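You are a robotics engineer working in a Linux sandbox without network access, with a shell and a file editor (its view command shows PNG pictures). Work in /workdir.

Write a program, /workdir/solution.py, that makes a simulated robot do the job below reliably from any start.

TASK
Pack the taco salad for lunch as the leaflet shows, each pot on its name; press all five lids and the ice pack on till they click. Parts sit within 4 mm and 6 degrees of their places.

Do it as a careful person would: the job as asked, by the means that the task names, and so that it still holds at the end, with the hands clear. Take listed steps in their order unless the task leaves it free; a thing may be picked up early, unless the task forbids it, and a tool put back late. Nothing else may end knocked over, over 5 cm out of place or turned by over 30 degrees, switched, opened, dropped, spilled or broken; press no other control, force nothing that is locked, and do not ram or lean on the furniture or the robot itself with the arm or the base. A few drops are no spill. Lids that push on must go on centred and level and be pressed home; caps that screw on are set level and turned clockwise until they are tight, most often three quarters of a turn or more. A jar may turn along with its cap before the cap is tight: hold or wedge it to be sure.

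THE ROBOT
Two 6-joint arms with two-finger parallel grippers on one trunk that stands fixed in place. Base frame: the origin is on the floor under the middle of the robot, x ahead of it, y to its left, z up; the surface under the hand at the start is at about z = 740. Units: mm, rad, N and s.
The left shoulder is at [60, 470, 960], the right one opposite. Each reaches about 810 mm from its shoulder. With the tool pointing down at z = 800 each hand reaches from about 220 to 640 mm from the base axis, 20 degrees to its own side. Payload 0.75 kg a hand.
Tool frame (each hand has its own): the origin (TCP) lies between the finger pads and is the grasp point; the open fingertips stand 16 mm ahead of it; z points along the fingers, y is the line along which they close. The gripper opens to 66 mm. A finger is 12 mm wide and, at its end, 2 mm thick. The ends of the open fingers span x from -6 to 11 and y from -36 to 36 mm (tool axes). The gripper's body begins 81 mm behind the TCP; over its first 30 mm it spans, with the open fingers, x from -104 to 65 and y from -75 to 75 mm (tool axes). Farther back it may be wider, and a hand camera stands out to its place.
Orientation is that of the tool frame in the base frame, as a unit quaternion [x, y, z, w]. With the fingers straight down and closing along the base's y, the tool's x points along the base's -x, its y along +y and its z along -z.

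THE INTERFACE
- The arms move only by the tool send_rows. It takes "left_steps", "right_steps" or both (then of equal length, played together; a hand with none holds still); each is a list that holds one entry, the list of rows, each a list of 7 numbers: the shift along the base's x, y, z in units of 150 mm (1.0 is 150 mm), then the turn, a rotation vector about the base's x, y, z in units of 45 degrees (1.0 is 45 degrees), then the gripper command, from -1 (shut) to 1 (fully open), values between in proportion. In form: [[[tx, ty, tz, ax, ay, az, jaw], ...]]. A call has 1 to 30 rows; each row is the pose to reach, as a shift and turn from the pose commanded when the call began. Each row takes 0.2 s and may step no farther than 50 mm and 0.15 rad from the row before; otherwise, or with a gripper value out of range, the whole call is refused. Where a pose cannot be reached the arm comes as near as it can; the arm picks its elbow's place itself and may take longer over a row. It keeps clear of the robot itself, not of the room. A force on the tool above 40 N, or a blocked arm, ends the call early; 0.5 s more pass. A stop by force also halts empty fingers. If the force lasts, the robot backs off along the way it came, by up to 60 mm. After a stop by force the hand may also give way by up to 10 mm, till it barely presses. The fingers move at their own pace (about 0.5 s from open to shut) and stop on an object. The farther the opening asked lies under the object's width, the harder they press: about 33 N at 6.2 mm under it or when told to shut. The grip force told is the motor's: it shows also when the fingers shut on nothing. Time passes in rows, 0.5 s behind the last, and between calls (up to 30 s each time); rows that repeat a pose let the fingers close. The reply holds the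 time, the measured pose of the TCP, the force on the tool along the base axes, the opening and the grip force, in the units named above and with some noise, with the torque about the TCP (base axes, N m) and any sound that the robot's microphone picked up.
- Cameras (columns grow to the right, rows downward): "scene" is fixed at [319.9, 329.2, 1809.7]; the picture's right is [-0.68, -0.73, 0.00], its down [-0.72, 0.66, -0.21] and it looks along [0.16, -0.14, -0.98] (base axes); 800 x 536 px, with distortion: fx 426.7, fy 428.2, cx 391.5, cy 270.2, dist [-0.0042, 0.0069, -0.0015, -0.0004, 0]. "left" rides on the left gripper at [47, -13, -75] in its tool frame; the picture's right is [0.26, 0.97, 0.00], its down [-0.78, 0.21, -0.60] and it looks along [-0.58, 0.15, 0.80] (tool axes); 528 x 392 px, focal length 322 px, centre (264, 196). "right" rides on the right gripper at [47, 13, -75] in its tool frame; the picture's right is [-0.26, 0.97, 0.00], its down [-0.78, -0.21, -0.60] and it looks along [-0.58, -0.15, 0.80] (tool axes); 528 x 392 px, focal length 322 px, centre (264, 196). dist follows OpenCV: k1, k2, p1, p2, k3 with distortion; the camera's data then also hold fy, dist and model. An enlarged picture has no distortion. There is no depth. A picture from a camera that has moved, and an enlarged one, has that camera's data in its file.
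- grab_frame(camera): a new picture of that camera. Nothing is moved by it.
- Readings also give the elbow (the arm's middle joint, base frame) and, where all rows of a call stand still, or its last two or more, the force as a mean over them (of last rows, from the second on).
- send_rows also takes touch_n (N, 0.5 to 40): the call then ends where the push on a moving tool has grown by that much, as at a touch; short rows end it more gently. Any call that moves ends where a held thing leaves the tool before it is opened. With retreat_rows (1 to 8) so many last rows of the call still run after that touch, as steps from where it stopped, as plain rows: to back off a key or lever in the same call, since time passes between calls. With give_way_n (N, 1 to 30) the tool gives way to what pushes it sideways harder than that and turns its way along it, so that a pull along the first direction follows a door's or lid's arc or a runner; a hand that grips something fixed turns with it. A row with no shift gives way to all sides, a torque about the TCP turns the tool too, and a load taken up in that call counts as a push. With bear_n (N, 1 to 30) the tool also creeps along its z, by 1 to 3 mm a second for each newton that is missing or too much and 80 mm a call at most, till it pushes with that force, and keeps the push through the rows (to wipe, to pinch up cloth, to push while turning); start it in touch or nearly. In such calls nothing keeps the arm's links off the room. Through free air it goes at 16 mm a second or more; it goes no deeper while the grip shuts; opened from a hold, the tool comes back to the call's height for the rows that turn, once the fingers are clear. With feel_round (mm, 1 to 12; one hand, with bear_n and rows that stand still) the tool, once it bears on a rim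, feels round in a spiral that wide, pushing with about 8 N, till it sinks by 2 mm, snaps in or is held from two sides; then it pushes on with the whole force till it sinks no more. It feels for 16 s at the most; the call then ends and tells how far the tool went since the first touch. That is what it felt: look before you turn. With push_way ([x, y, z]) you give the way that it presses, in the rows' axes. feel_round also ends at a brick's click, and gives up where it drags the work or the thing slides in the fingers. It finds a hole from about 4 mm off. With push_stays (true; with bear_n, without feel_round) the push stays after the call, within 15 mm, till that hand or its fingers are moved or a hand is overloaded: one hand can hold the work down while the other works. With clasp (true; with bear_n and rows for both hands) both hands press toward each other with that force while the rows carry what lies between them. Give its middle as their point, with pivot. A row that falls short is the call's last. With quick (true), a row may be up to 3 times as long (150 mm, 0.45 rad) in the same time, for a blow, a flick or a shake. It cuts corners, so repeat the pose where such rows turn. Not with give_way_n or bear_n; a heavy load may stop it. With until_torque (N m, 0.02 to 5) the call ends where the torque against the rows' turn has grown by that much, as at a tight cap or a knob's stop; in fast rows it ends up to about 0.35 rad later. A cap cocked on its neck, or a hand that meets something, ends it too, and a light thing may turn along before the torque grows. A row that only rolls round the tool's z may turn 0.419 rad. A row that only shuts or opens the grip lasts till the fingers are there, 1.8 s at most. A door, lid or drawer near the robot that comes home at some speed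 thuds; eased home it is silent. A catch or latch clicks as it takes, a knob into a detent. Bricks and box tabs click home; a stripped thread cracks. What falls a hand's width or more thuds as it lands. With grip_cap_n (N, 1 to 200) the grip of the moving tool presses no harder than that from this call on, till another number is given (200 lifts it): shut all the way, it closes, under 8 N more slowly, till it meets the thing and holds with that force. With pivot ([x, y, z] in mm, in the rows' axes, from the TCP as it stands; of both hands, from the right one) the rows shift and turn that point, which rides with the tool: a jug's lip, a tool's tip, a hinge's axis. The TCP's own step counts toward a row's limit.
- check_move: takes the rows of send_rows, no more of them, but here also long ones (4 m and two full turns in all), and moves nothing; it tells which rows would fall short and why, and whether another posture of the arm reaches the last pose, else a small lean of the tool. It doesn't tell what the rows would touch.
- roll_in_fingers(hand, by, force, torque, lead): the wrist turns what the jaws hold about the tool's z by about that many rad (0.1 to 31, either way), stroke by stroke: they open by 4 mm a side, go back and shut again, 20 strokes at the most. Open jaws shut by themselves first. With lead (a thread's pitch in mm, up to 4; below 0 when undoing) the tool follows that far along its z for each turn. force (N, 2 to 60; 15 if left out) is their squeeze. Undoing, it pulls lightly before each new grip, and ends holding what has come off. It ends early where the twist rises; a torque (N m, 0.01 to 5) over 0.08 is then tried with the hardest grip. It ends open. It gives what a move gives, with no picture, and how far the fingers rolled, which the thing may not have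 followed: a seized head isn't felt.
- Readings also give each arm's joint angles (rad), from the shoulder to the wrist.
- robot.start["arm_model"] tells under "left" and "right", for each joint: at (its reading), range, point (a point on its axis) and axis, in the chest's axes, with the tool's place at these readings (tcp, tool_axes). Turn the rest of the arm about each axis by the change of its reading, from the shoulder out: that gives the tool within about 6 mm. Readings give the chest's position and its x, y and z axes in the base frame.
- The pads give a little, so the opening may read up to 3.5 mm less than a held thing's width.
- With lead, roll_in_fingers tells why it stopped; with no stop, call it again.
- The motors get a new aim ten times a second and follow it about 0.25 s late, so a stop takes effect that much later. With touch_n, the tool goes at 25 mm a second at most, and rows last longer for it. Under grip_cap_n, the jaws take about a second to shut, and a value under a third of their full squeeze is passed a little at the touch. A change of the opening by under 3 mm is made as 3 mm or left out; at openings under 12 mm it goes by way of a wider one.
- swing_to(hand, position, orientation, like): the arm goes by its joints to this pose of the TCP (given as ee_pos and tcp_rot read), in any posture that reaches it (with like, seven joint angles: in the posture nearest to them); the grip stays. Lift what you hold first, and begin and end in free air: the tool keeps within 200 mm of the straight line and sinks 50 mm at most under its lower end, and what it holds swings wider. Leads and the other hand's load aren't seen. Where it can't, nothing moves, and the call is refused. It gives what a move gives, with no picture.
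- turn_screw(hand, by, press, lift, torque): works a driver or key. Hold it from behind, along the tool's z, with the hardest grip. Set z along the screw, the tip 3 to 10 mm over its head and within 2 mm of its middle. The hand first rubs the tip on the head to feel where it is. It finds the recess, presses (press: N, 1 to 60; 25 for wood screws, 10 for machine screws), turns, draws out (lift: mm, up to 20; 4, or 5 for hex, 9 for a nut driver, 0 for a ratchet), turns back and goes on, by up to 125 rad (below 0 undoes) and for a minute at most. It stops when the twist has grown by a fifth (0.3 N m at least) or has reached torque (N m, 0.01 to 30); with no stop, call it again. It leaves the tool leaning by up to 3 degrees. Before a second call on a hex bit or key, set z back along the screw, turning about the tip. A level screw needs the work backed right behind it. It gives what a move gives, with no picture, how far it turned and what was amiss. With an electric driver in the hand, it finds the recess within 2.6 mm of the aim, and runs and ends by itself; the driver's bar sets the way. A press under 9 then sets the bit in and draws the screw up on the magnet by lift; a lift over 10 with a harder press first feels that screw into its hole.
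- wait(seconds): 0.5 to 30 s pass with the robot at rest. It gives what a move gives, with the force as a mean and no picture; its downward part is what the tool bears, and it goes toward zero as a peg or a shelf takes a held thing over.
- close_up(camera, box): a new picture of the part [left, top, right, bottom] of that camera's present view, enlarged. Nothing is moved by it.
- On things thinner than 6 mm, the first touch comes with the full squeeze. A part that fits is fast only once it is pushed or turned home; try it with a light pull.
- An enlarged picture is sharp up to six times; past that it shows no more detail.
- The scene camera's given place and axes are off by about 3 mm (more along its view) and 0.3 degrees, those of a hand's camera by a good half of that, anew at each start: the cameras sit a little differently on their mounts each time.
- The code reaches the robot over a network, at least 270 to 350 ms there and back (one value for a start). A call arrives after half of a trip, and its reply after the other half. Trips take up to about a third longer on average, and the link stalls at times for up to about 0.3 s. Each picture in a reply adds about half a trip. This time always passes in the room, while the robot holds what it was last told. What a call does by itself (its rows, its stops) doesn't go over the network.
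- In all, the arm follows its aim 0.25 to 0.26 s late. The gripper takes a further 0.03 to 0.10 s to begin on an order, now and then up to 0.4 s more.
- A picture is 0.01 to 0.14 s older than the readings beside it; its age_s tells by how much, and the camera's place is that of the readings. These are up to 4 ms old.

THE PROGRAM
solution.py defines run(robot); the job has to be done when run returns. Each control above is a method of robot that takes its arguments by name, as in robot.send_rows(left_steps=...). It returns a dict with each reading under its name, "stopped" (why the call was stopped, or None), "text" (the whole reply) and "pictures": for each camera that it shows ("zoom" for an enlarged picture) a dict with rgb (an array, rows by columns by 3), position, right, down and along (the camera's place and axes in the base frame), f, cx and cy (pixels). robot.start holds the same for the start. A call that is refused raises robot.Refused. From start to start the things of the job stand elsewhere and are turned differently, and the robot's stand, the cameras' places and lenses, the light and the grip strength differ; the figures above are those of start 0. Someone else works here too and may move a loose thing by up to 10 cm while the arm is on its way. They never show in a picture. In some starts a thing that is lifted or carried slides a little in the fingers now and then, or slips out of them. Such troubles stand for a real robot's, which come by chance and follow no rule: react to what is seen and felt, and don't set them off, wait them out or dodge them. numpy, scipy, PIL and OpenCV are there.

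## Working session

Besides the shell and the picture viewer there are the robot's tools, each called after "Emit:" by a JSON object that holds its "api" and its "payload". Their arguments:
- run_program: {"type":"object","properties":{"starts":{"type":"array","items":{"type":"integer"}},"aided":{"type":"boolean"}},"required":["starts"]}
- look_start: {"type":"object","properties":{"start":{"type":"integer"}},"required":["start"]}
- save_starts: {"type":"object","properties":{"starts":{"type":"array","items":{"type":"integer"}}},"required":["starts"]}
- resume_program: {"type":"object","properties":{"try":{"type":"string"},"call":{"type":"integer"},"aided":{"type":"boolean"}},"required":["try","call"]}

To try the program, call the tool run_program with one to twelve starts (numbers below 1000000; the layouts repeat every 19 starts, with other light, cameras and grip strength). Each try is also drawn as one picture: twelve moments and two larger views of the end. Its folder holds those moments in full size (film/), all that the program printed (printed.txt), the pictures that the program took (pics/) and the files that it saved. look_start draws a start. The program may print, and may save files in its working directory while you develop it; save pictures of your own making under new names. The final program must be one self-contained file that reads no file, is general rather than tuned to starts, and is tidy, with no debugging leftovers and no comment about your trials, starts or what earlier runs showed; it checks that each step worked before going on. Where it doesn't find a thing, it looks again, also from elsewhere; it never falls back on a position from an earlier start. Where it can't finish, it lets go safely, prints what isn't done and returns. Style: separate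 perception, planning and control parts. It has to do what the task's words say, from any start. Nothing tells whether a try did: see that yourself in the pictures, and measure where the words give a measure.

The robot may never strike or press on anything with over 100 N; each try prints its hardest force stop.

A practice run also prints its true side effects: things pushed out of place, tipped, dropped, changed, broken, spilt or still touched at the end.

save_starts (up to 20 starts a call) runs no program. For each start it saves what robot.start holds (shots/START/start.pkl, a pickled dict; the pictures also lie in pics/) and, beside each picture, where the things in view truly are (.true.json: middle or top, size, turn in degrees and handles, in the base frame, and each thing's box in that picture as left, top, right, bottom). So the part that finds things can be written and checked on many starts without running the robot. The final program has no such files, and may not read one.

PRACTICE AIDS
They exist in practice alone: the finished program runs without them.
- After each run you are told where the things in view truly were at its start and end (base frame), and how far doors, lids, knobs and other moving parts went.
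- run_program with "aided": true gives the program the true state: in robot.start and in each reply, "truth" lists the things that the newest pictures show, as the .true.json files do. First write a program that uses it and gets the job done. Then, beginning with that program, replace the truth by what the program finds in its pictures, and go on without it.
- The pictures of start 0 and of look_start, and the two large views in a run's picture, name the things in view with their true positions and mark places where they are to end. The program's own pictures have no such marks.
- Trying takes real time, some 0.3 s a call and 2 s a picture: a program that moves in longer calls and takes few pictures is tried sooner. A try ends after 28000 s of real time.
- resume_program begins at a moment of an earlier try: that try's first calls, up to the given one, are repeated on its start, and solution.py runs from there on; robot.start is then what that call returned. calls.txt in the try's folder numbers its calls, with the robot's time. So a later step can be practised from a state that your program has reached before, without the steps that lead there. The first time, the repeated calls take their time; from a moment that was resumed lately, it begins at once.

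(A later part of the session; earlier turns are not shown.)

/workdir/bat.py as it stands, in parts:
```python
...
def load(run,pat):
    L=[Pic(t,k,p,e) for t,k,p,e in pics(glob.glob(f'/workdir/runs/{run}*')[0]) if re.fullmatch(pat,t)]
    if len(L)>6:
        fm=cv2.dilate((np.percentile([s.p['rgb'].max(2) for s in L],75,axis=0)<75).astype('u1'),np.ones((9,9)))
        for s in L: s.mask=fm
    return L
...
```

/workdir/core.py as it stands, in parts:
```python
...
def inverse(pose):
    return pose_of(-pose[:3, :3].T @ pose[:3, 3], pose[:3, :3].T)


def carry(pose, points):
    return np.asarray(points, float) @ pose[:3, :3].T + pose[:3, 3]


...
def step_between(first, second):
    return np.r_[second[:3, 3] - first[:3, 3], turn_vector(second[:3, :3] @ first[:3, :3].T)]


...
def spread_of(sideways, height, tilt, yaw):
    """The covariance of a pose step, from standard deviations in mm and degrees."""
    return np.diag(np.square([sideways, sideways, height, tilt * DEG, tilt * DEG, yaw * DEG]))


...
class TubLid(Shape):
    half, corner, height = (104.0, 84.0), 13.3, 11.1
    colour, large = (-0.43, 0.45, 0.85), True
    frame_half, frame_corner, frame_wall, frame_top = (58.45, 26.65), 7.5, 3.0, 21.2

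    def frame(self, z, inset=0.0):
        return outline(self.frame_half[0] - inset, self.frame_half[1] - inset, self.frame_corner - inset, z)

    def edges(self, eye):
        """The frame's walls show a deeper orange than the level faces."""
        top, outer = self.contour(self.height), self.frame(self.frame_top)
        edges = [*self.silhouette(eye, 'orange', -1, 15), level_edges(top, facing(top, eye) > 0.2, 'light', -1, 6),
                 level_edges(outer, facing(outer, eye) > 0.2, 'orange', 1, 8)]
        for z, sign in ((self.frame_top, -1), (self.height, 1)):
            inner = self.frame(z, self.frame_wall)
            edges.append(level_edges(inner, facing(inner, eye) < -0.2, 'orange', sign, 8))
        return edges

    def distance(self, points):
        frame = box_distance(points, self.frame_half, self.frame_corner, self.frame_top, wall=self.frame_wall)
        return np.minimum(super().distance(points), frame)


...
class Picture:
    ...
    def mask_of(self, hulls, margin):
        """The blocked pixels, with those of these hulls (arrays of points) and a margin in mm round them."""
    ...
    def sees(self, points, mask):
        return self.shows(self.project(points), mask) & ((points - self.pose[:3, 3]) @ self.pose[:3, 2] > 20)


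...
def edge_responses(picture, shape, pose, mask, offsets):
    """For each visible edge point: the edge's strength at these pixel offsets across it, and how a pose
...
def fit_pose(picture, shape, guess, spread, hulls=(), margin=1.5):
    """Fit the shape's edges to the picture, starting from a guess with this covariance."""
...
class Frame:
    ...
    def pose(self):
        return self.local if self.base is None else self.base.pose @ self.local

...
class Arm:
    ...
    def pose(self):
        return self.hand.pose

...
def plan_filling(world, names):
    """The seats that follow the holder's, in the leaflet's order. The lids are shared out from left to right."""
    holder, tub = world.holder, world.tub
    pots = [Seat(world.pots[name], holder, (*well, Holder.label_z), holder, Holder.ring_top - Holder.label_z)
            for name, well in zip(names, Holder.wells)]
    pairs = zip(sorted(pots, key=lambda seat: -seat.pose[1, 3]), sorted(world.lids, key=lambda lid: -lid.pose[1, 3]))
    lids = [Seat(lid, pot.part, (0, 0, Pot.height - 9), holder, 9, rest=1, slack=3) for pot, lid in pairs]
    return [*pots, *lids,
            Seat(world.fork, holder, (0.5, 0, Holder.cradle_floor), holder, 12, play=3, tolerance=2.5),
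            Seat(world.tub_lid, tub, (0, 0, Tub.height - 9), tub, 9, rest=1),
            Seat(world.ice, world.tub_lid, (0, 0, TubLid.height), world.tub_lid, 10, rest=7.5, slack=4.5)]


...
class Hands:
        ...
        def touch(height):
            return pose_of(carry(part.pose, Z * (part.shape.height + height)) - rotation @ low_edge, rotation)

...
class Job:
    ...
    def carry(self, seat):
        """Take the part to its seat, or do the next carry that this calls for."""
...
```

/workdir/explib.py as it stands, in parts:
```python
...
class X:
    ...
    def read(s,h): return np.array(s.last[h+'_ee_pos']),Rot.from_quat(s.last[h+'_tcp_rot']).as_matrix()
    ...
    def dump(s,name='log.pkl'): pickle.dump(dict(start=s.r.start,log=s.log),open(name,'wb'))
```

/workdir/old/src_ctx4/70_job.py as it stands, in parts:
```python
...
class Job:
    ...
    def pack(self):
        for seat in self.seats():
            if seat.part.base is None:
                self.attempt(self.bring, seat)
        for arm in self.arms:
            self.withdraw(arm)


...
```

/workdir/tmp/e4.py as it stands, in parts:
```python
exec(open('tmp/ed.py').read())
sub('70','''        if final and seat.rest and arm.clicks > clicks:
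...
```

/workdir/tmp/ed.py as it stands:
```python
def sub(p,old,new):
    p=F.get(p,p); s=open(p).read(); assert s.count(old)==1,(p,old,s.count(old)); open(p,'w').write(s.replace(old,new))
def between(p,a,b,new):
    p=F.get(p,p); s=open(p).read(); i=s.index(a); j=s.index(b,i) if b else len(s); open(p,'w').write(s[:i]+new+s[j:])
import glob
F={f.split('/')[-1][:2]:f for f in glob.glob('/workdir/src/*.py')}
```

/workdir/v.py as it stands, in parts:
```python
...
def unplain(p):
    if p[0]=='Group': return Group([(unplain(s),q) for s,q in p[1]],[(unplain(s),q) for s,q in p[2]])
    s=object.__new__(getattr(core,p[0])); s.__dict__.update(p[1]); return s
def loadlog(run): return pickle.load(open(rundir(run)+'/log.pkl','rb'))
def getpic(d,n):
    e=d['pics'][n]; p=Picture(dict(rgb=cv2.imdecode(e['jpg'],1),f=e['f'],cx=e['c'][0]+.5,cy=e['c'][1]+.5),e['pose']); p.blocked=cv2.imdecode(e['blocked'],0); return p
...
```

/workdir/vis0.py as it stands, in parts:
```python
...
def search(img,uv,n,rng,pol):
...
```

```bash
cd /workdir && cat > tmp/t40.py <<'E'
import re,glob,sys
# insert attempts that needed more than one go
for f in sorted(sum((glob.glob(f'runs/{r}_*/trace.txt') for r in sys.argv[1:]),[])):
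    seq=[];lastsee=''
    def flush():
        if len(seq)>1:
            print(f.split('/')[1]); [print('   ',s) for s in seq]
        seq.clear()
    for l in open(f):
        if l.startswith('STEP'): flush()
        if '(held)' in l: lastsee=re.search(r'\[.*',l)[0] if '[' in l else l.strip()
        if 'MISFIT insert' in l: seq.append(l.strip().replace('MISFIT insert','')+' | '+lastsee)
    flush()
E
python3 tmp/t40.py 020 021 026 029 | cut -c1-190 | head -90; sed -n 395,420p runs/029_start100/trace.txt | cut -c1-170
```

```text
020_start40
    #565  fork side 1.9 height 7.8 turn 0.5 | [-0.  -0.   0.2 -0.   0.  -0. ] -> [369.6 41.9 811.0 y-75 t0.5]
    #578  fork side 1.2 height 0.0 turn 0.5 | [ 0.  -0.   0.1 -0.1 -0.   0.2] -> [368.7 42.1 803.2 y-75 t0.6]
020_start46
    #602  tub lid side 0.7 height 8.7 turn 0.5 | [ 0.2 -0.2 -0.4 -0.   0.4 -0. ] -> [398.0 59.1 829.6 y5 t0.5]
    #612  tub lid side 1.4 height 9.0 turn 0.6 | [ 0.  -0.2 -0.3 -0.1  0.4  0. ] -> [398.5 59.6 829.6 y5 t0.6]
    #622  tub lid side 1.9 height 8.3 turn 0.3 | [ 0.  -0.1  0.1  0.  -0.1 -0. ] -> [399.3 58.8 829.4 y5 t0.2]
    #631  tub lid side 1.6 height 8.7 turn 0.4 | [ 0.  -0.  -0.1  0.1  0.2  0. ] -> [396.5 59.8 829.5 y5 t0.4]
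    #641  tub lid side 2.7 height 8.2 turn 0.2 | [-0.  -0.1  0.   0.1  0.1  0. ] -> [398.9 60.9 829.2 y5 t0.2]
    #651  tub lid side 0.3 height 9.4 turn 0.6 | [-0.1  0.1 -0.8  0.3  0.5  0.2] -> [397.8 58.8 830.0 y6 t0.6]
    #661  tub lid side 2.6 height 9.7 turn 1.0 | [-0.1  0.2 -1.   0.2  0.9  0.2] -> [397.1 61.2 829.9 y5 t1.0]
    #670  tub lid side 1.6 height 9.1 turn 0.5 | [-0.1  0.2 -0.6  0.3  0.5  0.1] -> [398.5 57.3 829.8 y5 t0.4]
020_start49
    #318  pot lid side 0.7 height 6.8 turn 0.3 | [-0.1  0.1 -0.1  0.2 -0.   0. ] -> [343.8 39.7 816.0 y74 t0.8]
    #326  pot lid side 1.6 height -0.4 turn 0.5 | [-0.   0.1 -0.   0.1 -0.   0. ] -> [344.5 41.1 808.8 y75 t1.0]
029_start100
    #510  tub lid side 2.1 height 4.8 turn 2.2 | [ 0.4  0.9 -0.2  2.2 -0.3 -0.1] -> [379.6 33.9 824.9 y87 t2.2]
    #522  tub lid side 1.9 height 4.6 turn 2.4 | [ 0.2  0.8 -0.   2.2 -0.3 -0.1] -> [379.7 33.5 824.5 y87 t2.4]
    #534  tub lid side 2.4 height 4.8 turn 2.2 | [ 0.   0.3  0.2  2.  -0.2 -0.1] -> [379.7 34.2 824.9 y87 t2.2]
    #546  tub lid side 0.9 height 5.0 turn 2.2 | [-0.1  0.1  0.3  1.9  0.  -0. ] -> [378.4 33.2 825.0 y87 t2.2]
    #559  tub lid side 2.4 height -0.3 turn 0.2 | [-0.  -0.3  0.  -0.2 -0.1  0. ] -> [378.5 34.7 821.7 y87 t0.1]
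029_start104
    #398  pot lid side 0.3 height 7.6 turn 1.4 | [ 0.   0.1 -0.   1.3  0.6 -0. ] -> [413.7 147.9 817.6 y5 t1.4]
    #410  pot lid side 0.7 height 0.2 turn 1.5 | [ 0.   0.  -0.   1.4  1.  -0. ] -> [412.8 148.5 810.2 y5 t1.5]
STEP #479 t 1007 carry tub lid
 PLAN tub lid [615.3 -195.8 740.3 y90 t0.0] right cost 1.9 lean 18 pt (0, 0, 17) head 90 stop False cpu 0.0
   #481 see tub True *146/185 149/185 [-0.  -0.5  0.3  0.2 -0.1  0. ] -> [378.5 32.8 740.5 y87 t0.0]
   #483 see tub True *71/105 76/105 [-0.8 -1.   0.  -0.   0.  -0. ] -> [378.1 32.4 740.5 y87 t0.0]
   #486 see tub lid True *151/151 [-0.7 -0.2 -0.6 -0.2 -0.1  0. ] -> [615.2 -195.7 740.3 y90 t0.0]
   #489 see tub lid True *106/118 106/118 [ 0.5  0.5  1.9  0.1 -0.2  0.2] -> [615.2 -195.8 740.3 y90 t0.0]
  #490 r set z 779.4 err [-0.4  0.1 -3.3  0.   0.1 -0.2] F [ 7.5  2.1  0.2]
  #491 r set z 786.2 err [ 1.3  0.3  3.5  0.1 -0.3  0. ] F [ 5.6  1.7 -0.9]
  #492 r set z 782.5 err [-0.6 -0.2 -0.2 -0.1  0.3  0. ] F [-5.8 -2.  -0.3]
  #493 r low z 778.0 err [ 0.4 -0.1  1.4 -0.1 -0.   0.2] F [-8.9 -2.6  0.7]
  #494 r low z 772.4 err [ 1.4  0.7  1.7  0.2 -0.3  0.2] F [ 3.2  1.2 -0.3]
  #495 r low z 768.7 err [ 0.  -0.4 -2.  -0.1  0.1 -0.3] F [11.4  3.8 -0.5]
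  #496 r shut -> 52.6
   #498 see tub lid(held) True *98/105 97/105 97/106 [ 0.4  0.5 -1.9 -0.1 -0.2 -0. ] -> [615.0 -196.4 761.5 y90 t0.3]
   #503 see tub lid(held) True 95/105 94/106 *103/109 [ 0.8  3.2 -1.2 -0.3 -0.2 -0.1] -> [377.6 34.6 833.8 y87 t0.6]
   #503 see tub None 0/0  -> [378.2 32.4 740.5 y87 t0.0]
  #504 r set z 863.6 err [ 0.1 -0.3 -0.5 -0.1  0.1  0.1] F [ 2.2  3.6 -0.7]
  #505 r low z 860.2 err [-0.1  1.   1.1  0.2 -0.1  0.3] F [ 1.   2.5  0.1]
  #506 r low z 859.8 err [ 0.1  0.3  3.  -0.   0.   0.3] F [-3.7 -5.1 -0.1]
  #507 r push 6 off [-0.  -0.4 -3.7 -0.3 -0.1  0.4] F [ 0.8  0.9  3.2]
  #508 r low z 856.2 err [ 1.   0.5  3.1  0.1 -0.  -0. ] F [-1.6 -1.6  1.6]
  #509 r push 6 off [ 1.2  0.6 -0.2 -0.   0.   0. ] F [-4.2 -5.6  7.6]
   #510 see tub lid(held) True 98/111 *106/111 106/111 [ 0.4  0.9 -0.2  2.2 -0.3 -0.1] -> [379.6 33.9 824.9 y87 t2.2]
  #510 MISFIT insert tub lid side 2.1 height 4.8 turn 2.2
   #512 see tub lid(held) True *107/111 107/111 107/111 [ 0.1 -0.1  0.1 -0.  -0.  -0. ] -> [380.0 34.6 835.5 y87 t2.2]
   #512 see tub None 0/0  -> [378.2 32.4 740.5 y87 t0.0]
```

```bash
cd /workdir && cat tmp/pts.py | head -40; ./r tmp/pts.py 029_start100:498 029_start100:503 029_start100:510 029_start100:559
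```

```text
"found / missed edge points: ./r tmp/pts.py RUN:n ... [name=tub lid] [which=0] [k=2] [crop=l,t,r,b]"
from v import *
o=dict(a.split('=') for a in sys.argv[1:] if '=' in a); ims=[]; cache={}; k=float(o.get('k',1.5))
for a in sys.argv[1:]:
    if '=' in a: continue
    run,n=a.split(':'); n=int(n); d=cache.get(run) or cache.setdefault(run,loadlog(run))
    p=getpic(d,n); F=[f for f in fits(d,n) if f['name'].startswith(o.get('name','tub lid'))]; f=F[int(o.get('which',0))]
    shape=eval(o['shape']) if 'shape' in o else f['shape']
    pose=fit_pose(p,shape,f['guess'],f['spread'],f['hulls']).pose if o.get('refit') else f[o.get('w','pose')]
    mask=p.mask_of(f['hulls'],1.5); offs=np.arange(-1,1.1,.5)
    resp,_=edge_responses(p,shape,pose,mask,offs)
    P=carry(pose,np.vstack([e.points for e in shape.edges(carry(inverse(pose),p.pose[:3,3]))])); P=P[p.sees(P,mask)]
    g=float(o.get('gamma',1)); im=cv2.resize((255*(p.rgb/255)**g).astype(np.uint8),None,fx=k,fy=k,interpolation=cv2.INTER_CUBIC)
    for u,r in zip(p.project(P),resp.max(1)):
        u=((u+.5)*k-.5).round().astype(int); cv2.circle(im,tuple(map(int,u)),2,(0,255,0) if r>.7 else (0,0,255),-1)
    if 'crop' in o: l,t,r,b=[int(float(x)*k) for x in o['crop'].split(',')]; im=im[t:b,l:r]
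    ims.append((f"{a} {(resp.max(1)>.7).sum()}/{len(resp)}",im))
sheet(ims,int(o.get('cols',2)))
```

View /workdir/tmp/sheet.png

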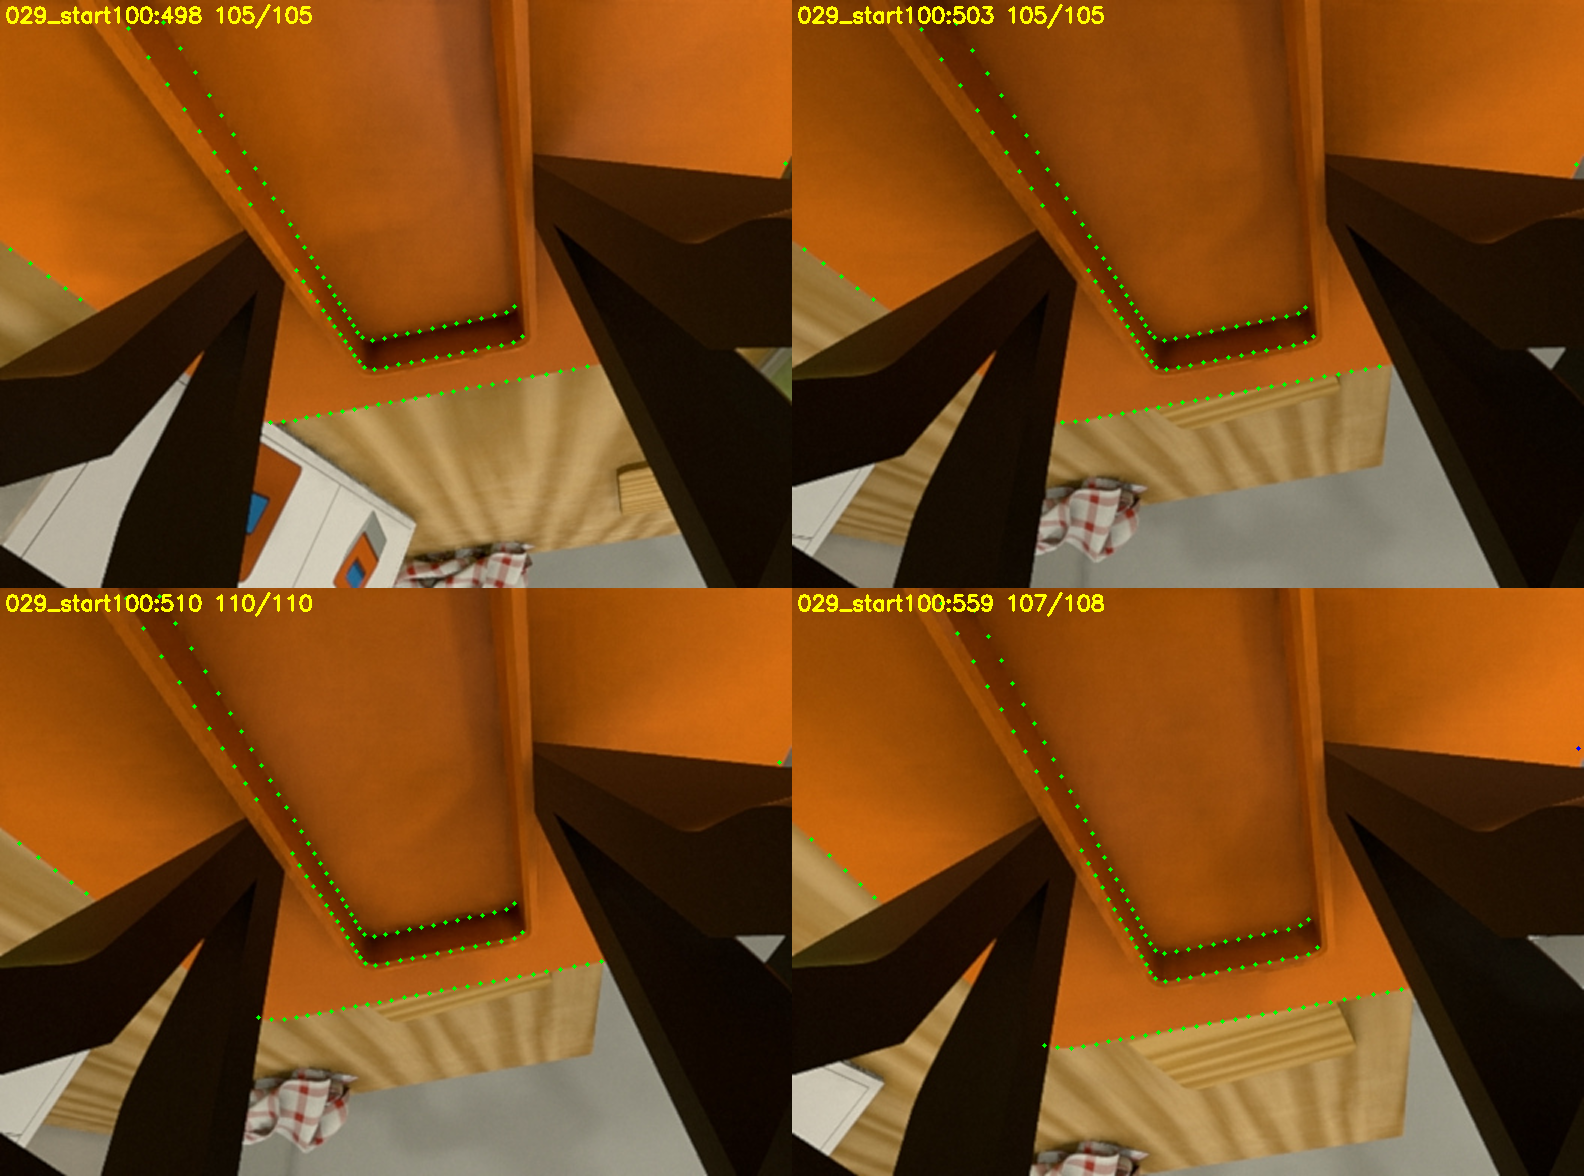

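```bash
cd /workdir && sed -n 1,40p v.py; grep -h "(held)" runs/029_start*/trace.txt | grep -E "(holder|tub lid)\(held\) True [0-9]" | cut -c1-150 | head -40
```

```text
"view logged hand pictures with fit overlays: ./r v.py RUN n1 n2 ... [cols=3] [k=1]"
from off import *
import core
def unplain(p):
    if p[0]=='Group': return Group([(unplain(s),q) for s,q in p[1]],[(unplain(s),q) for s,q in p[2]])
    s=object.__new__(getattr(core,p[0])); s.__dict__.update(p[1]); return s
def loadlog(run): return pickle.load(open(rundir(run)+'/log.pkl','rb'))
def getpic(d,n):
    e=d['pics'][n]; p=Picture(dict(rgb=cv2.imdecode(e['jpg'],1),f=e['f'],cx=e['c'][0]+.5,cy=e['c'][1]+.5),e['pose']); p.blocked=cv2.imdecode(e['blocked'],0); return p
def fits(d,n): return [dict(name=f[1],shape=unplain(pickle.loads(f[2])),guess=f[3],spread=f[4],hulls=f[5],pose=f[6],found=f[7],sought=f[8]) for f in d['fits'] if f[0]==n]
def loadscan(path):
    e=pickle.load(open(path,'rb')); p=Picture(dict(rgb=cv2.imdecode(e['png'],1),f=e['f'],cx=e['c'][0]+.5,cy=e['c'][1]+.5),e['pose']); p.blocked=cv2.imdecode(e['blocked'],0); return p
if __name__=='__main__':
    o=dict(a.split('=') for a in sys.argv[2:] if '=' in a); d=loadlog(sys.argv[1]); ims=[]
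    for n in [int(a) for a in sys.argv[2:] if '=' not in a]:
        p=getpic(d,n); F=fits(d,n); last={f['name']:f for f in sorted(F,key=lambda f:f['found']/max(f['sought'],1))}
        ims.append((str(n),draw(p,[] if o.get('raw') else [(f['shape'],f[o.get('w','pose')]) for f in last.values()],float(o.get('k',1)),mask=not o.get('raw'))))
    sheet(ims,int(o.get('cols',3)))
   #66 see holder(held) True 22/29 23/28 *24/27 [ 0.4 -0.8  0.5  0.1  0.3  0.5] -> [620.8 306.3 763.6 y-89 t0.7]
   #92 see holder(held) True 24/28 *26/28 25/27 [ 0.3  0.  -0.  -0.   0.4 -0. ] -> [378.8 35.0 776.6 y-93 t0.3]
   #503 see tub lid(held) True 95/105 94/106 *103/109 [ 0.8  3.2 -1.2 -0.3 -0.2 -0.1] -> [377.6 34.6 833.8 y87 t0.6]
   #510 see tub lid(held) True 98/111 *106/111 106/111 [ 0.4  0.9 -0.2  2.2 -0.3 -0.1] -> [379.6 33.9 824.9 y87 t2.2]
   #522 see tub lid(held) True 97/110 *105/110 105/110 [ 0.2  0.8 -0.   2.2 -0.3 -0.1] -> [379.7 33.5 824.5 y87 t2.4]
   #534 see tub lid(held) True 105/108 *105/108 [ 0.   0.3  0.2  2.  -0.2 -0.1] -> [379.7 34.2 824.9 y87 t2.2]
   #546 see tub lid(held) True 106/108 *105/108 [-0.1  0.1  0.3  1.9  0.  -0. ] -> [378.4 33.2 825.0 y87 t2.2]
   #75 see holder(held) True 26/30 26/30 *28/30 [ 0.5 -0.2  0.1 -0.1  0.4  0.3] -> [338.3 -3.4 836.2 y-88 t0.3]
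   #82 see holder(held) True 23/31 23/31 *24/29 [ 0.4  0.4  0.1 -0.5  0.1  0.6] -> [393.4 1.1 834.4 y-1 t0.3]
   #559 see tub lid(held) True 104/110 *109/111 [-0.5 -0.1 -0.3  0.   0.3  0.2] -> [396.8 5.5 822.0 y-1 t0.3]
   #587 see tub lid(held) True 96/109 *103/108 103/109 [ 1.4  2.3 -1.1  0.1 -0.4  0. ] -> [638.1 -304.7 761.9 y81 t0.3]
   #92 see holder(held) True 18/25 *22/26 22/26 [ 0.2  0.1 -0.1 -0.7  0.3 -0.3] -> [331.6 -29.4 774.6 y-89 t0.8]
   #719 see tub lid(held) True 80/103 85/105 *93/106 [ 3.2 -1.2 -1.  -0.  -0.3  0.2] -> [470.3 -52.4 772.9 y150 t0.2]
   #586 see tub lid(held) True 52/56 54/58 *56/60 [ 4.2 -0.7 -2.5 -0.3 -0.6  0.2] -> [658.1 -72.2 759.3 y97 t0.6]
   #591 see tub lid(held) True 57/64 *63/64 [ 1.9 -0.5 -7.4 -1.  -1.8  0.3] -> [465.7 -55.2 753.4 y150 t2.1]
   #622 see tub lid(held) True 86/108 86/108 *91/108 [ 1.   0.1  0.4 -0.   0.5  0.3] -> [538.1 190.2 836.2 y-177 t0.6]
   #525 see tub lid(held) True 99/106 *103/105 [ 0.6  0.9 -0.4 -0.2 -0.3 -0.2] -> [562.9 -197.6 760.8 y90 t0.6]
```

```bash
cd /workdir && cat > tmp/t41.py <<'E'
"bundle adjustment of the tub lid's frame edges over logged hand pictures"
from v import *
import glob
class One(Shape):
    def __init__(s,e): s.e=e
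    def edges(s,eye): return [s.e]
data=[]
for run in sorted(glob.glob('runs/029_*')):
    d=loadlog(run.split('/')[1]); seen=set()
    for f in d['fits']:
        n=f[0]
        if f[1]!='tub lid' or n in seen or d['pics'][n]['state'] is None or f[8]<50: continue
        shape=unplain(pickle.loads(f[2]))
        if isinstance(shape,FilledTubLid): continue
        seen.add(n); p=getpic(d,n); p.pose=f[9]; pose=f[6]; mask=p.mask_of(f[5],1.5); offs=np.arange(-4,4.1,.5)
        eye=carry(inverse(pose),p.pose[:3,3]); rows=[]
        for g,e in enumerate(TubLid().edges(eye)):
            r,s=edge_responses(p,One(e),pose,mask,offs)
            if not len(r): continue
            keep=p.sees(carry(pose,e.points),mask); P=e.points[keep]; O=e.outward[keep]
            k=1+np.argmax(r[:,1:-1],1); b,m,a=(r[np.arange(len(k)),k+j] for j in(-1,0,1))
            sh=offs[k]+.5*np.clip((b-a)/np.minimum(2*(b+a)-4*m,-1e-6),-1,1)
            so=np.sum(s[:,:3]*(O@pose[:3,:3].T),1); sz=s[:,:3]@pose[:3,2]
            for i in np.flatnonzero(m>.7): rows.append(np.r_[g,sh[i],s[i],so[i]*abs(O[i,0])**2,so[i]*abs(O[i,1])**2,sz[i],P[i]])
        data.append((run,n,d['pics'][n]['state']['load']=='tub lid',np.array(rows)))
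pickle.dump(data,open('tmp/t41.pkl','wb')); print(len(data),sum(x[2] for x in data))
E
timeout 500 ./r tmp/t41.py
cat > tmp/t42.py <<'E'
import pickle,numpy as np
np.set_printoptions(suppress=True,precision=2,linewidth=200)
data=pickle.load(open('tmp/t41.pkl','rb'))
def solve(sel,free):
    par=np.zeros((6,4)); idx=[g*4+k for g,k in free]
    for it in range(8):
        H=np.eye(24)*1e-2; b=-1e-2*par.ravel(); res=[]
        for run,n,held,R in sel:
            g=R[:,0].astype(int); J=np.zeros((len(R),24))
            for k in range(3): J[np.arange(len(R)),g*4+k]=R[:,8+k]
            J[np.arange(len(R)),g*4+3]=1
            y=R[:,1]-J@par.ravel(); S=R[:,2:8]; w=np.ones(len(R))
            for _ in range(5):
                A=S.T@(S*w[:,None])+np.diag([.01]*3+[10]*3); x=np.linalg.solve(A,S.T@(w*y)); r=y-S@x; w=1/(1+(r/.8)**2)**2
            C=J.T@(S*w[:,None]); H+=J.T@(J*w[:,None])-C@np.linalg.solve(A,C.T); b+=J.T@(w*r); res.append(np.c_[g,r])
        if idx: par.ravel()[idx]+=np.linalg.solve(H[np.ix_(idx,idx)],b[idx])
    res=np.vstack(res); print(par.T); print('  rms',np.array([np.sqrt(np.mean(np.minimum(res[res[:,0]==g,1]**2,4))) for g in range(6) if (res[:,0]==g).any()]),'n',np.bincount(res[:,0].astype(int)))
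for name,sel in (('all',data),('held',[x for x in data if x[2]]),('free',[x for x in data if not x[2]])):
    print(name); solve(sel,[]); solve(sel,[(g,k) for g in(3,4,5) for k in range(3)])
print('with px'); solve(data,[(g,k) for g in(3,4,5) for k in range(4)]+[(0,3),(1,3)])
E
python3 tmp/t42.py
```

```text
169 43
all
[[0. 0. 0. 0. 0. 0.]
 [0. 0. 0. 0. 0. 0.]
 [0. 0. 0. 0. 0. 0.]
 [0. 0. 0. 0. 0. 0.]]
  rms [0.31 0.35 0.29 0.31 0.44 0.63] n [10194  1937   969  1937  5448  5345]
[[ 0.    0.    0.    0.28  0.34  0.38]
 [ 0.    0.    0.    0.23  0.1   0.1 ]
 [ 0.    0.    0.    0.88 -0.21  0.43]
 [ 0.    0.    0.    0.    0.    0.  ]]
  rms [0.31 0.35 0.28 0.21 0.32 0.43] n [10194  1937   969  1937  5448  5345]
held
[[0. 0. 0. 0. 0. 0.]
 [0. 0. 0. 0. 0. 0.]
 [0. 0. 0. 0. 0. 0.]
 [0. 0. 0. 0. 0. 0.]]
  rms [0.4  0.64 0.47 0.58] n [1355    0    0   29 1494 1541]
[[ 0.    0.    0.   -1.03  0.09  0.25]
 [ 0.    0.    0.   -0.93  0.11  0.11]
 [ 0.    0.    0.    0.56 -0.04  0.47]
 [ 0.    0.    0.    0.    0.    0.  ]]
  rms [0.35 0.65 0.21 0.39] n [1355    0    0   29 1494 1541]
free
[[0. 0. 0. 0. 0. 0.]
 [0. 0. 0. 0. 0. 0.]
 [0. 0. 0. 0. 0. 0.]
 [0. 0. 0. 0. 0. 0.]]
  rms [0.3  0.35 0.29 0.31 0.43 0.65] n [8839 1937  969 1908 3954 3804]
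[[ 0.    0.    0.    0.31  0.35  0.33]
 [ 0.    0.    0.    0.29  0.03  0.07]
 [ 0.    0.    0.    0.92 -0.29  0.49]
 [ 0.    0.    0.    0.    0.    0.  ]]
  rms [0.3  0.35 0.28 0.2  0.33 0.44] n [8839 1937  969 1908 3954 3804]
with px
[[ 0.    0.    0.    0.29  0.44  0.18]
 [ 0.    0.    0.    0.24  0.11 -0.07]
 [ 0.    0.    0.    1.25  0.22  0.67]
 [ 0.58 -0.12  0.   -0.01 -0.07  0.53]]
  rms [0.3  0.34 0.28 0.2  0.29 0.42] n [10194  1937   969  1937  5448  5345]
```

```bash
cd /workdir && cat > tmp/t43.py <<'E'
import pickle,numpy as np
np.set_printoptions(suppress=True,precision=2,linewidth=200)
data=pickle.load(open('tmp/t41.pkl','rb'))
def solve(sel,names):
    par=np.zeros(len(names))
    for it in range(8):
        H=np.eye(len(names))*1e-2; b=-1e-2*par; res=[]; steps=[]
        for run,n,held,R in sel:
            g=R[:,0]; c=dict(hx=R[:,8]*(g>=3),hy=R[:,9]*(g>=3),wall=-(R[:,8]+R[:,9])*(g>=4),top=R[:,10]*((g==3)|(g==4)),foot=R[:,10]*(g==5),
               lx=R[:,8]*(g<3),ly=R[:,9]*(g<3),lz=R[:,10]*((g==0)|(g==2)))
            J=np.transpose([c[k] for k in names]); y=R[:,1]-J@par; S=R[:,2:8]; w=np.ones(len(R))
            for _ in range(5):
                A=S.T@(S*w[:,None])+np.diag([.01]*3+[10]*3); x=np.linalg.solve(A,S.T@(w*y)); r=y-S@x; w=1/(1+(r/.8)**2)**2
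            C=J.T@(S*w[:,None]); H+=J.T@(J*w[:,None])-C@np.linalg.solve(A,C.T); b+=J.T@(w*r); res.append(np.c_[g,r])
        par+=np.linalg.solve(H,b)
    res=np.vstack(res); print(dict(zip(names,par.round(2).tolist()))); print('  rms',np.array([np.sqrt(np.mean(np.minimum(res[res[:,0]==g,1]**2,4))) for g in range(6) if (res[:,0]==g).any()]))
for name,sel in (('all',data),('held',[x for x in data if x[2]]),('free',[x for x in data if not x[2]])):
    print(name); solve(sel,['foot']); solve(sel,['hx','hy','foot']); solve(sel,['hx','hy','wall','top','foot']); solve(sel,['hx','hy','wall','top','foot','ly','lz'])
E
python3 tmp/t43.py
```

```text
all
{'foot': 0.66}
  rms [0.31 0.35 0.28 0.36 0.34 0.44]
{'hx': 0.07, 'hy': -0.1, 'foot': 0.69}
  rms [0.31 0.36 0.28 0.33 0.33 0.44]
{'hx': -0.11, 'hy': -0.28, 'wall': -0.33, 'top': -0.07, 'foot': 0.59}
  rms [0.31 0.37 0.29 0.3  0.32 0.44]
{'hx': -0.16, 'hy': -0.33, 'wall': -0.36, 'top': -0.17, 'foot': 0.5, 'ly': -0.12, 'lz': -0.1}
  rms [0.31 0.36 0.28 0.32 0.32 0.44]
held
{'foot': 0.58}
  rms [0.35 0.72 0.21 0.4 ]
{'hx': 0.1, 'hy': 0.07, 'foot': 0.57}
  rms [0.35 0.72 0.21 0.4 ]
{'hx': 4.23, 'hy': 4.16, 'wall': 4.04, 'top': -0.09, 'foot': 0.46}
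  rms [0.35 1.04 0.22 0.4 ]
{'hx': -1.94, 'hy': -1.95, 'wall': -2.1, 'top': 0.31, 'foot': 0.85, 'ly': 0.35, 'lz': 0.29}
  rms [0.35 0.66 0.22 0.4 ]
free
{'foot': 0.73}
  rms [0.3  0.35 0.28 0.36 0.38 0.45]
{'hx': 0.04, 'hy': -0.14, 'foot': 0.8}
  rms [0.3  0.36 0.28 0.31 0.35 0.45]
{'hx': -0.1, 'hy': -0.29, 'wall': -0.31, 'top': -0.13, 'foot': 0.64}
  rms [0.3  0.37 0.29 0.31 0.35 0.45]
{'hx': -0.16, 'hy': -0.33, 'wall': -0.34, 'top': -0.26, 'foot': 0.53, 'ly': -0.11, 'lz': -0.12}
  rms [0.3  0.36 0.28 0.32 0.34 0.45]
```

```bash
cd /workdir && python3 - <<'E'
exec(open('tmp/ed.py').read())
sub('20',"frame_half, frame_corner, frame_wall, frame_top = (58.45, 26.65), 7.5, 3.0, 21.2","frame_half, frame_corner, frame_wall = (58.45, 26.65), 7.5, 3.0\n    frame_floor, frame_top = 11.7, 21.2")
sub('20',"((self.frame_top, -1), (self.height, 1))","((self.frame_top, -1), (self.frame_floor, 1))")
sub('60',"(0, 0, TubLid.height), world.tub_lid, 10, rest=7.5, slack=4.5)","(0, 0, TubLid.frame_floor), world.tub_lid, 9.5, rest=7, slack=4.5)")
E
cat > tmp/t44.py <<'E'
from v import *
import glob
np.set_printoptions(suppress=True,precision=1,linewidth=200)
for run in sorted(glob.glob('runs/029_*')):
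    d=loadlog(run.split('/')[1]); seen=set()
    for f in d['fits']:
        n=f[0]; st=d['pics'][n]['state']
        if f[1]!='tub lid' or n in seen or st is None or st['load']!='tub lid' or len(seen)>1: continue
        seen.add(n); p=getpic(d,n); p.pose=f[9]
        a=fit_pose(p,TubLid(),f[3],f[4],f[5]); R=f[3][:3,:3]
        wide=fit_pose(p,TubLid(),f[3],f[4]+spread_of(5,5,5,2),f[5])
        print(run[9:],n,'old',f[7],f[8],step_between(f[3],f[6])[:3]@R,'new',a.found,a.sought,step_between(f[3],a.pose)[:3]@R,'wide',wide.found,wide.sought,step_between(f[3],wide.pose)[:3]@R)
E
timeout 500 ./r tmp/t44.py
```

```text
start100 498 old 98 105 [ 0.5 -0.4 -1.9] new 105 105 [ 0.3 -0.2 -1.6] wide 105 105 [ 0.4 -0.2 -1.7]
start100 503 old 95 105 [ 0.6 -0.3 -0.5] new 105 105 [ 0.2  0.  -0.2] wide 105 105 [ 0.2  0.  -0.2]
start102 511 old 104 106 [ 0.8 -0.5 -0.7] new 104 104 [ 0.1 -0.2 -0.3] wide 104 104 [ 0.2 -0.2 -0.3]
start102 516 old 103 106 [ 0.5 -0.3 -0.5] new 101 104 [-0.1 -0.  -0.1] wide 101 104 [-0.1 -0.  -0.1]
start104 625 old 42 44 [-0.7 -0.  -0.1] new 43 45 [-0.5  0.  -0.5] wide 41 43 [-1.   0.6 -0.1]
start104 630 old 42 45 [-0.1  0.1 -0.4] new 42 46 [ 0.1  0.  -0.8] wide 41 43 [-0.8  0.8 -0.3]
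start105 564 old 91 106 [ 0.5 -0.6 -0.4] new 104 105 [ 0.2 -0.3 -0.1] wide 103 105 [ 0.5 -0.4 -0.2]
start105 570 old 89 105 [ 0.  -0.3 -0.2] new 98 105 [ 0.3 -0.2 -0.2] wide 100 105 [ 0.3 -0.3 -0.3]
start106 544 old 107 112 [ 1.2 -0.3 -3.8] new 107 111 [ 1.1 -0.3 -3.9] wide 108 112 [ 1.3 -0.3 -3.9]
start106 550 old 107 111 [ 0.9 -0.2 -0.4] new 108 110 [ 0.1 -0.1 -0.5] wide 108 110 [-0.1 -0.2 -0.5]
start107 587 old 96 109 [ 0.9 -0.7 -0.6] new 103 104 [ 0.3 -0.3 -0.2] wide 103 104 [ 0.4 -0.3 -0.2]
start107 593 old 102 108 [ 0.4 -0.3 -0.1] new 102 106 [-1.   0.2  0.5] wide 102 105 [-1.1  0.3  0.6]
start110 512 old 103 106 [ 1.  -0.6 -0.6] new 104 105 [ 0.4 -0.3 -0. ] wide 104 105 [ 0.4 -0.3 -0.1]
start110 517 old 103 106 [ 0.6 -0.3 -0.5] new 104 105 [-0. -0.  0.] wide 104 105 [-0.1  0.   0.1]
start113 686 old 44 46 [ 0.6 -1.5 -0.6] new 44 46 [ 0.4 -1.8 -1.2] wide 44 46 [ 0.2 -2.3 -1.6]
start113 691 old 44 46 [ 0.  -0.3 -0.3] new 44 46 [-0.2 -0.8 -0.9] wide 45 46 [-0.4 -1.  -1.1]
start114 586 old 52 56 [ 0.4 -1.7 -1.1] new 53 56 [ 0.6 -1.2 -1.1] wide 53 56 [ 1.6 -0.4 -0.7]
start114 591 old 57 64 [-1.5  0.9 -6.4] new 31 61 [-2.1  2.6 -5.1] wide 62 65 [ 0.2  2.1 -6.2]
start115 614 old 40 41 [ 0.4 -1.8 -0.1] new 40 41 [ 0.3 -2.1 -0.6] wide 39 41 [ 0.3 -2.3 -0.8]
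start115 619 old 41 42 [-0.1 -0.3 -0.6] new 43 44 [-0.3 -0.7 -1.2] wide 43 44 [-0.1 -0.8 -1.4]
start116 589 old 106 106 [ 0.4 -0.4 -0.4] new 105 105 [-0.1 -0.2 -0.3] wide 105 105 [-0.1 -0.2 -0.3]
start116 595 old 103 106 [ 0.5 -0.3 -0.3] new 105 105 [-0.7  0.1  0.2] wide 105 105 [-0.9  0.2  0.2]
start99 525 old 99 106 [ 0.4 -0.4 -0.2] new 104 105 [ 0.3 -0.3 -0.1] wide 104 105 [ 0.4 -0.4 -0.2]
start99 530 old 104 106 [ 0.3 -0.3 -0.3] new 104 105 [-0.4  0.   0.1] wide 104 105 [-0.5  0.1  0.2]
```

```bash
cd /workdir && cat > tmp/t45.py <<'E'
"per-edge-group residuals of all shapes over logged hand pictures"
from v import *
import glob
class One(Shape):
    def __init__(s,e): s.e=e
    def edges(s,eye): return [s.e]
data={}
for run in sorted(glob.glob('runs/029_*'))[:8]:
    d=loadlog(run.split('/')[1]); best={}
    for f in d['fits']:
        if d['pics'][f[0]]['state'] is None or f[8]<15 or f[7]<.6*f[8] or f[1]=='tub lid': continue
        if (f[0],f[1]) not in best or f[7]>best[f[0],f[1]][7]+5: best[f[0],f[1]]=f
    for (n,name),f in best.items():
        shape=unplain(pickle.loads(f[2]))
        if isinstance(shape,Group) and len(shape.members)>1: continue
        kind=type(shape.members[0][0] if isinstance(shape,Group) else shape).__name__
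        p=getpic(d,n); p.pose=f[9]; pose=f[6]; mask=p.mask_of(f[5],1.5); offs=np.arange(-4,4.1,.5)
        eye=carry(inverse(pose),p.pose[:3,3]); rows=[]
        for g,e in enumerate(shape.edges(eye)):
            r,s=edge_responses(p,One(e),pose,mask,offs)
            if not len(r): continue
            if kind=='Holder' and g>=2: g=2+(g-2)%4
            keep=p.sees(carry(pose,e.points),mask); P=e.points[keep]; O=e.outward[keep]
            k=1+np.argmax(r[:,1:-1]*np.exp(-(offs[1:-1]/4)**2),1); b,m,a=(r[np.arange(len(k)),k+j] for j in(-1,0,1))
            sh=offs[k]+.5*np.clip((b-a)/np.minimum(2*(b+a)-4*m,-1e-6),-1,1)
            so=np.sum(s[:,:3]*(O@pose[:3,:3].T),1); sz=s[:,:3]@pose[:3,2]
            for i in range(len(m)): rows.append(np.r_[g,sh[i],s[i],so[i],sz[i],m[i]])
        data.setdefault((kind,d['pics'][n]['state']['load']==name and not isinstance(shape,Group)),[]).append(np.array(rows))
pickle.dump(data,open('tmp/t45.pkl','wb'))
E
timeout 550 ./r tmp/t45.py
cat > tmp/t46.py <<'E'
import pickle,numpy as np
np.set_printoptions(suppress=True,precision=2,linewidth=200)
data=pickle.load(open('tmp/t45.pkl','rb'))
for key in sorted(data):
    sel=data[key]; A=np.vstack(sel); G=int(A[:,0].max())+1
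    print(key,len(sel))
    for g in range(G):
        R=A[A[:,0]==g]
        if len(R)<20: continue
        ok=R[:,10]>.7; print(f'   g{g} n {len(R):5d} edge {ok.mean():.2f} within {np.mean(np.abs(R[ok,1])<1.2):.2f} med px {np.median(R[ok,1]):.2f} mad {np.median(np.abs(R[ok,1]-np.median(R[ok,1]))):.2f}  px/mm {np.median(np.abs(R[:,8])):.1f}')
E
python3 tmp/t46.py
```

```text
('Fork', False) 31
   g0 n   735 edge 1.00 within 1.00 med px 0.04 mad 0.11  px/mm 1.5
   g1 n   656 edge 1.00 within 0.93 med px 0.07 mad 0.14  px/mm 1.5
   g2 n   163 edge 1.00 within 1.00 med px -0.00 mad 0.06  px/mm 1.0
   g3 n    54 edge 1.00 within 1.00 med px -0.01 mad 0.09  px/mm 1.9
   g4 n   199 edge 1.00 within 0.98 med px -0.08 mad 0.25  px/mm 1.3
   g5 n    75 edge 1.00 within 1.00 med px 0.06 mad 0.20  px/mm 1.4
   g6 n   123 edge 1.00 within 1.00 med px -0.00 mad 0.16  px/mm 1.5
   g7 n   199 edge 1.00 within 0.99 med px 0.01 mad 0.14  px/mm 1.4
   g8 n    75 edge 1.00 within 0.97 med px -0.04 mad 0.15  px/mm 1.5
   g9 n   115 edge 1.00 within 1.00 med px -0.02 mad 0.14  px/mm 1.6
   g10 n    50 edge 1.00 within 0.88 med px 0.02 mad 0.22  px/mm 1.5
   g11 n    50 edge 0.98 within 0.90 med px -0.01 mad 0.16  px/mm 1.5
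   g12 n    50 edge 1.00 within 0.92 med px -0.13 mad 0.17  px/mm 1.5
('Fork', True) 40
   g0 n   685 edge 1.00 within 1.00 med px -0.01 mad 0.14  px/mm 3.0
   g1 n   293 edge 1.00 within 0.97 med px -0.04 mad 0.23  px/mm 3.7
   g2 n    49 edge 1.00 within 1.00 med px -0.03 mad 0.09  px/mm 1.6
   g4 n   122 edge 1.00 within 0.98 med px -0.03 mad 0.19  px/mm 2.4
   g5 n    24 edge 1.00 within 1.00 med px 0.48 mad 0.24  px/mm 2.4
   g6 n    40 edge 1.00 within 1.00 med px -0.19 mad 0.16  px/mm 2.3
   g7 n    77 edge 1.00 within 1.00 med px -0.03 mad 0.13  px/mm 2.3
   g8 n    24 edge 1.00 within 1.00 med px 0.09 mad 0.10  px/mm 2.3
   g9 n    40 edge 1.00 within 0.97 med px -0.21 mad 0.13  px/mm 2.2
('Holder', False) 79
   g0 n  3651 edge 0.99 within 0.96 med px -0.09 mad 0.09  px/mm 1.0
   g1 n   891 edge 0.87 within 0.98 med px 0.02 mad 0.11  px/mm 1.6
   g2 n  5630 edge 1.00 within 1.00 med px 0.05 mad 0.13  px/mm 1.2
   g3 n  1843 edge 1.00 within 0.81 med px -0.11 mad 0.27  px/mm 1.1
   g4 n  1508 edge 1.00 within 0.88 med px -0.08 mad 0.23  px/mm 1.2
   g5 n  1481 edge 0.96 within 0.95 med px -0.05 mad 0.18  px/mm 1.2
('Holder', True) 24
   g0 n   292 edge 0.99 within 0.97 med px 0.01 mad 0.07  px/mm 2.2
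   g2 n   262 edge 1.00 within 0.95 med px -0.08 mad 0.08  px/mm 3.7
   g3 n    87 edge 0.99 within 0.88 med px 0.04 mad 0.32  px/mm 3.1
   g4 n    68 edge 0.90 within 0.87 med px -0.16 mad 0.22  px/mm 2.3
   g5 n    81 edge 0.84 within 0.66 med px 0.08 mad 0.50  px/mm 2.2
('IcePack', False) 42
   g0 n  2286 edge 1.00 within 0.99 med px 0.00 mad 0.12  px/mm 1.5
   g1 n   883 edge 1.00 within 0.96 med px 0.05 mad 0.13  px/mm 1.6
('IcePack', True) 34
   g0 n  1908 edge 1.00 within 0.98 med px 0.01 mad 0.10  px/mm 2.8
('Pot', False) 137
   g0 n  6826 edge 1.00 within 0.99 med px -0.01 mad 0.13  px/mm 1.6
   g1 n  1138 edge 1.00 within 1.00 med px -0.04 mad 0.08  px/mm 1.7
   g2 n  1047 edge 1.00 within 0.98 med px 0.08 mad 0.20  px/mm 1.8
   g3 n  1094 edge 0.99 within 0.99 med px 0.15 mad 0.19  px/mm 1.7
('Pot', True) 128
   g0 n  5575 edge 1.00 within 0.97 med px -0.02 mad 0.18  px/mm 3.0
   g1 n  2419 edge 0.96 within 0.80 med px -0.07 mad 0.17  px/mm 3.4
   g2 n   904 edge 0.98 within 0.95 med px 0.19 mad 0.14  px/mm 3.4
   g3 n  1212 edge 0.98 within 0.87 med px 0.17 mad 0.21  px/mm 3.5
('PotLid', False) 175
   g0 n  8135 edge 1.00 within 0.98 med px 0.00 mad 0.09  px/mm 1.7
   g1 n  2110 edge 1.00 within 0.94 med px -0.05 mad 0.10  px/mm 1.9
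   g2 n  1603 edge 0.98 within 0.86 med px -0.06 mad 0.39  px/mm 1.7
('PotLid', True) 145
   g0 n  4931 edge 0.95 within 0.95 med px 0.01 mad 0.15  px/mm 2.2
   g1 n  1721 edge 0.94 within 0.86 med px -0.14 mad 0.28  px/mm 4.2
   g2 n  1550 edge 0.97 within 0.94 med px 0.18 mad 0.24  px/mm 4.0
('Tub', False) 65
   g0 n  5091 edge 0.89 within 0.88 med px 0.18 mad 0.26  px/mm 1.2
   g1 n  5099 edge 0.98 within 0.77 med px -0.26 mad 0.47  px/mm 1.2
   g2 n   280 edge 1.00 within 0.97 med px -0.08 mad 0.14  px/mm 1.4
```

```bash
cd /workdir && python3 - <<'E'
p='src/10_geometry.py'; s=open(p).read()
doc='''"""Packs the taco salad as the leaflet shows: the holder into the tub, each pot on its name, the pot lids,
the fork, the tub's lid and the ice pack. The lids and the ice pack are pressed till they are heard to click.

Perception finds the parts by their colour and fits models of their edges to the pictures; one filter keeps
the parts' poses and the arms' errors. Planning chooses the arm, the grip and any stop on the way. Control
moves the soft arms by sight and touch. The job, at the end of the file, picks each step from the state of things.
"""

'''
if not s.startswith('"""'): open(p,'w').write(doc+s)
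E
./r -c pass; timeout 500 python3 mock.py 3:1 | tail -3; ./build.sh dev exp1.py; cat exp1.py
```

```text
3:1 ho:L12p(1) mi:L24(2) [beans pot by [18.3 27.3]] be:L18(1) to:L6(2) ch:L6(2) po:R6(0)> po:L6(1) po:R0(0)> po:L6(1) po:R0(0)> po:L24(2) po:R0(0)> po:L12(1) fo:R6(0)> fo:L12(2) tu:R30(6)> tu:L36(10) ic:R0(0)> ic:L30(4) The lunch is packed.
   tub [515.5 125.1] -160 calls 502 rows 4174 {} 43
MOST_TROUBLES = 6
```

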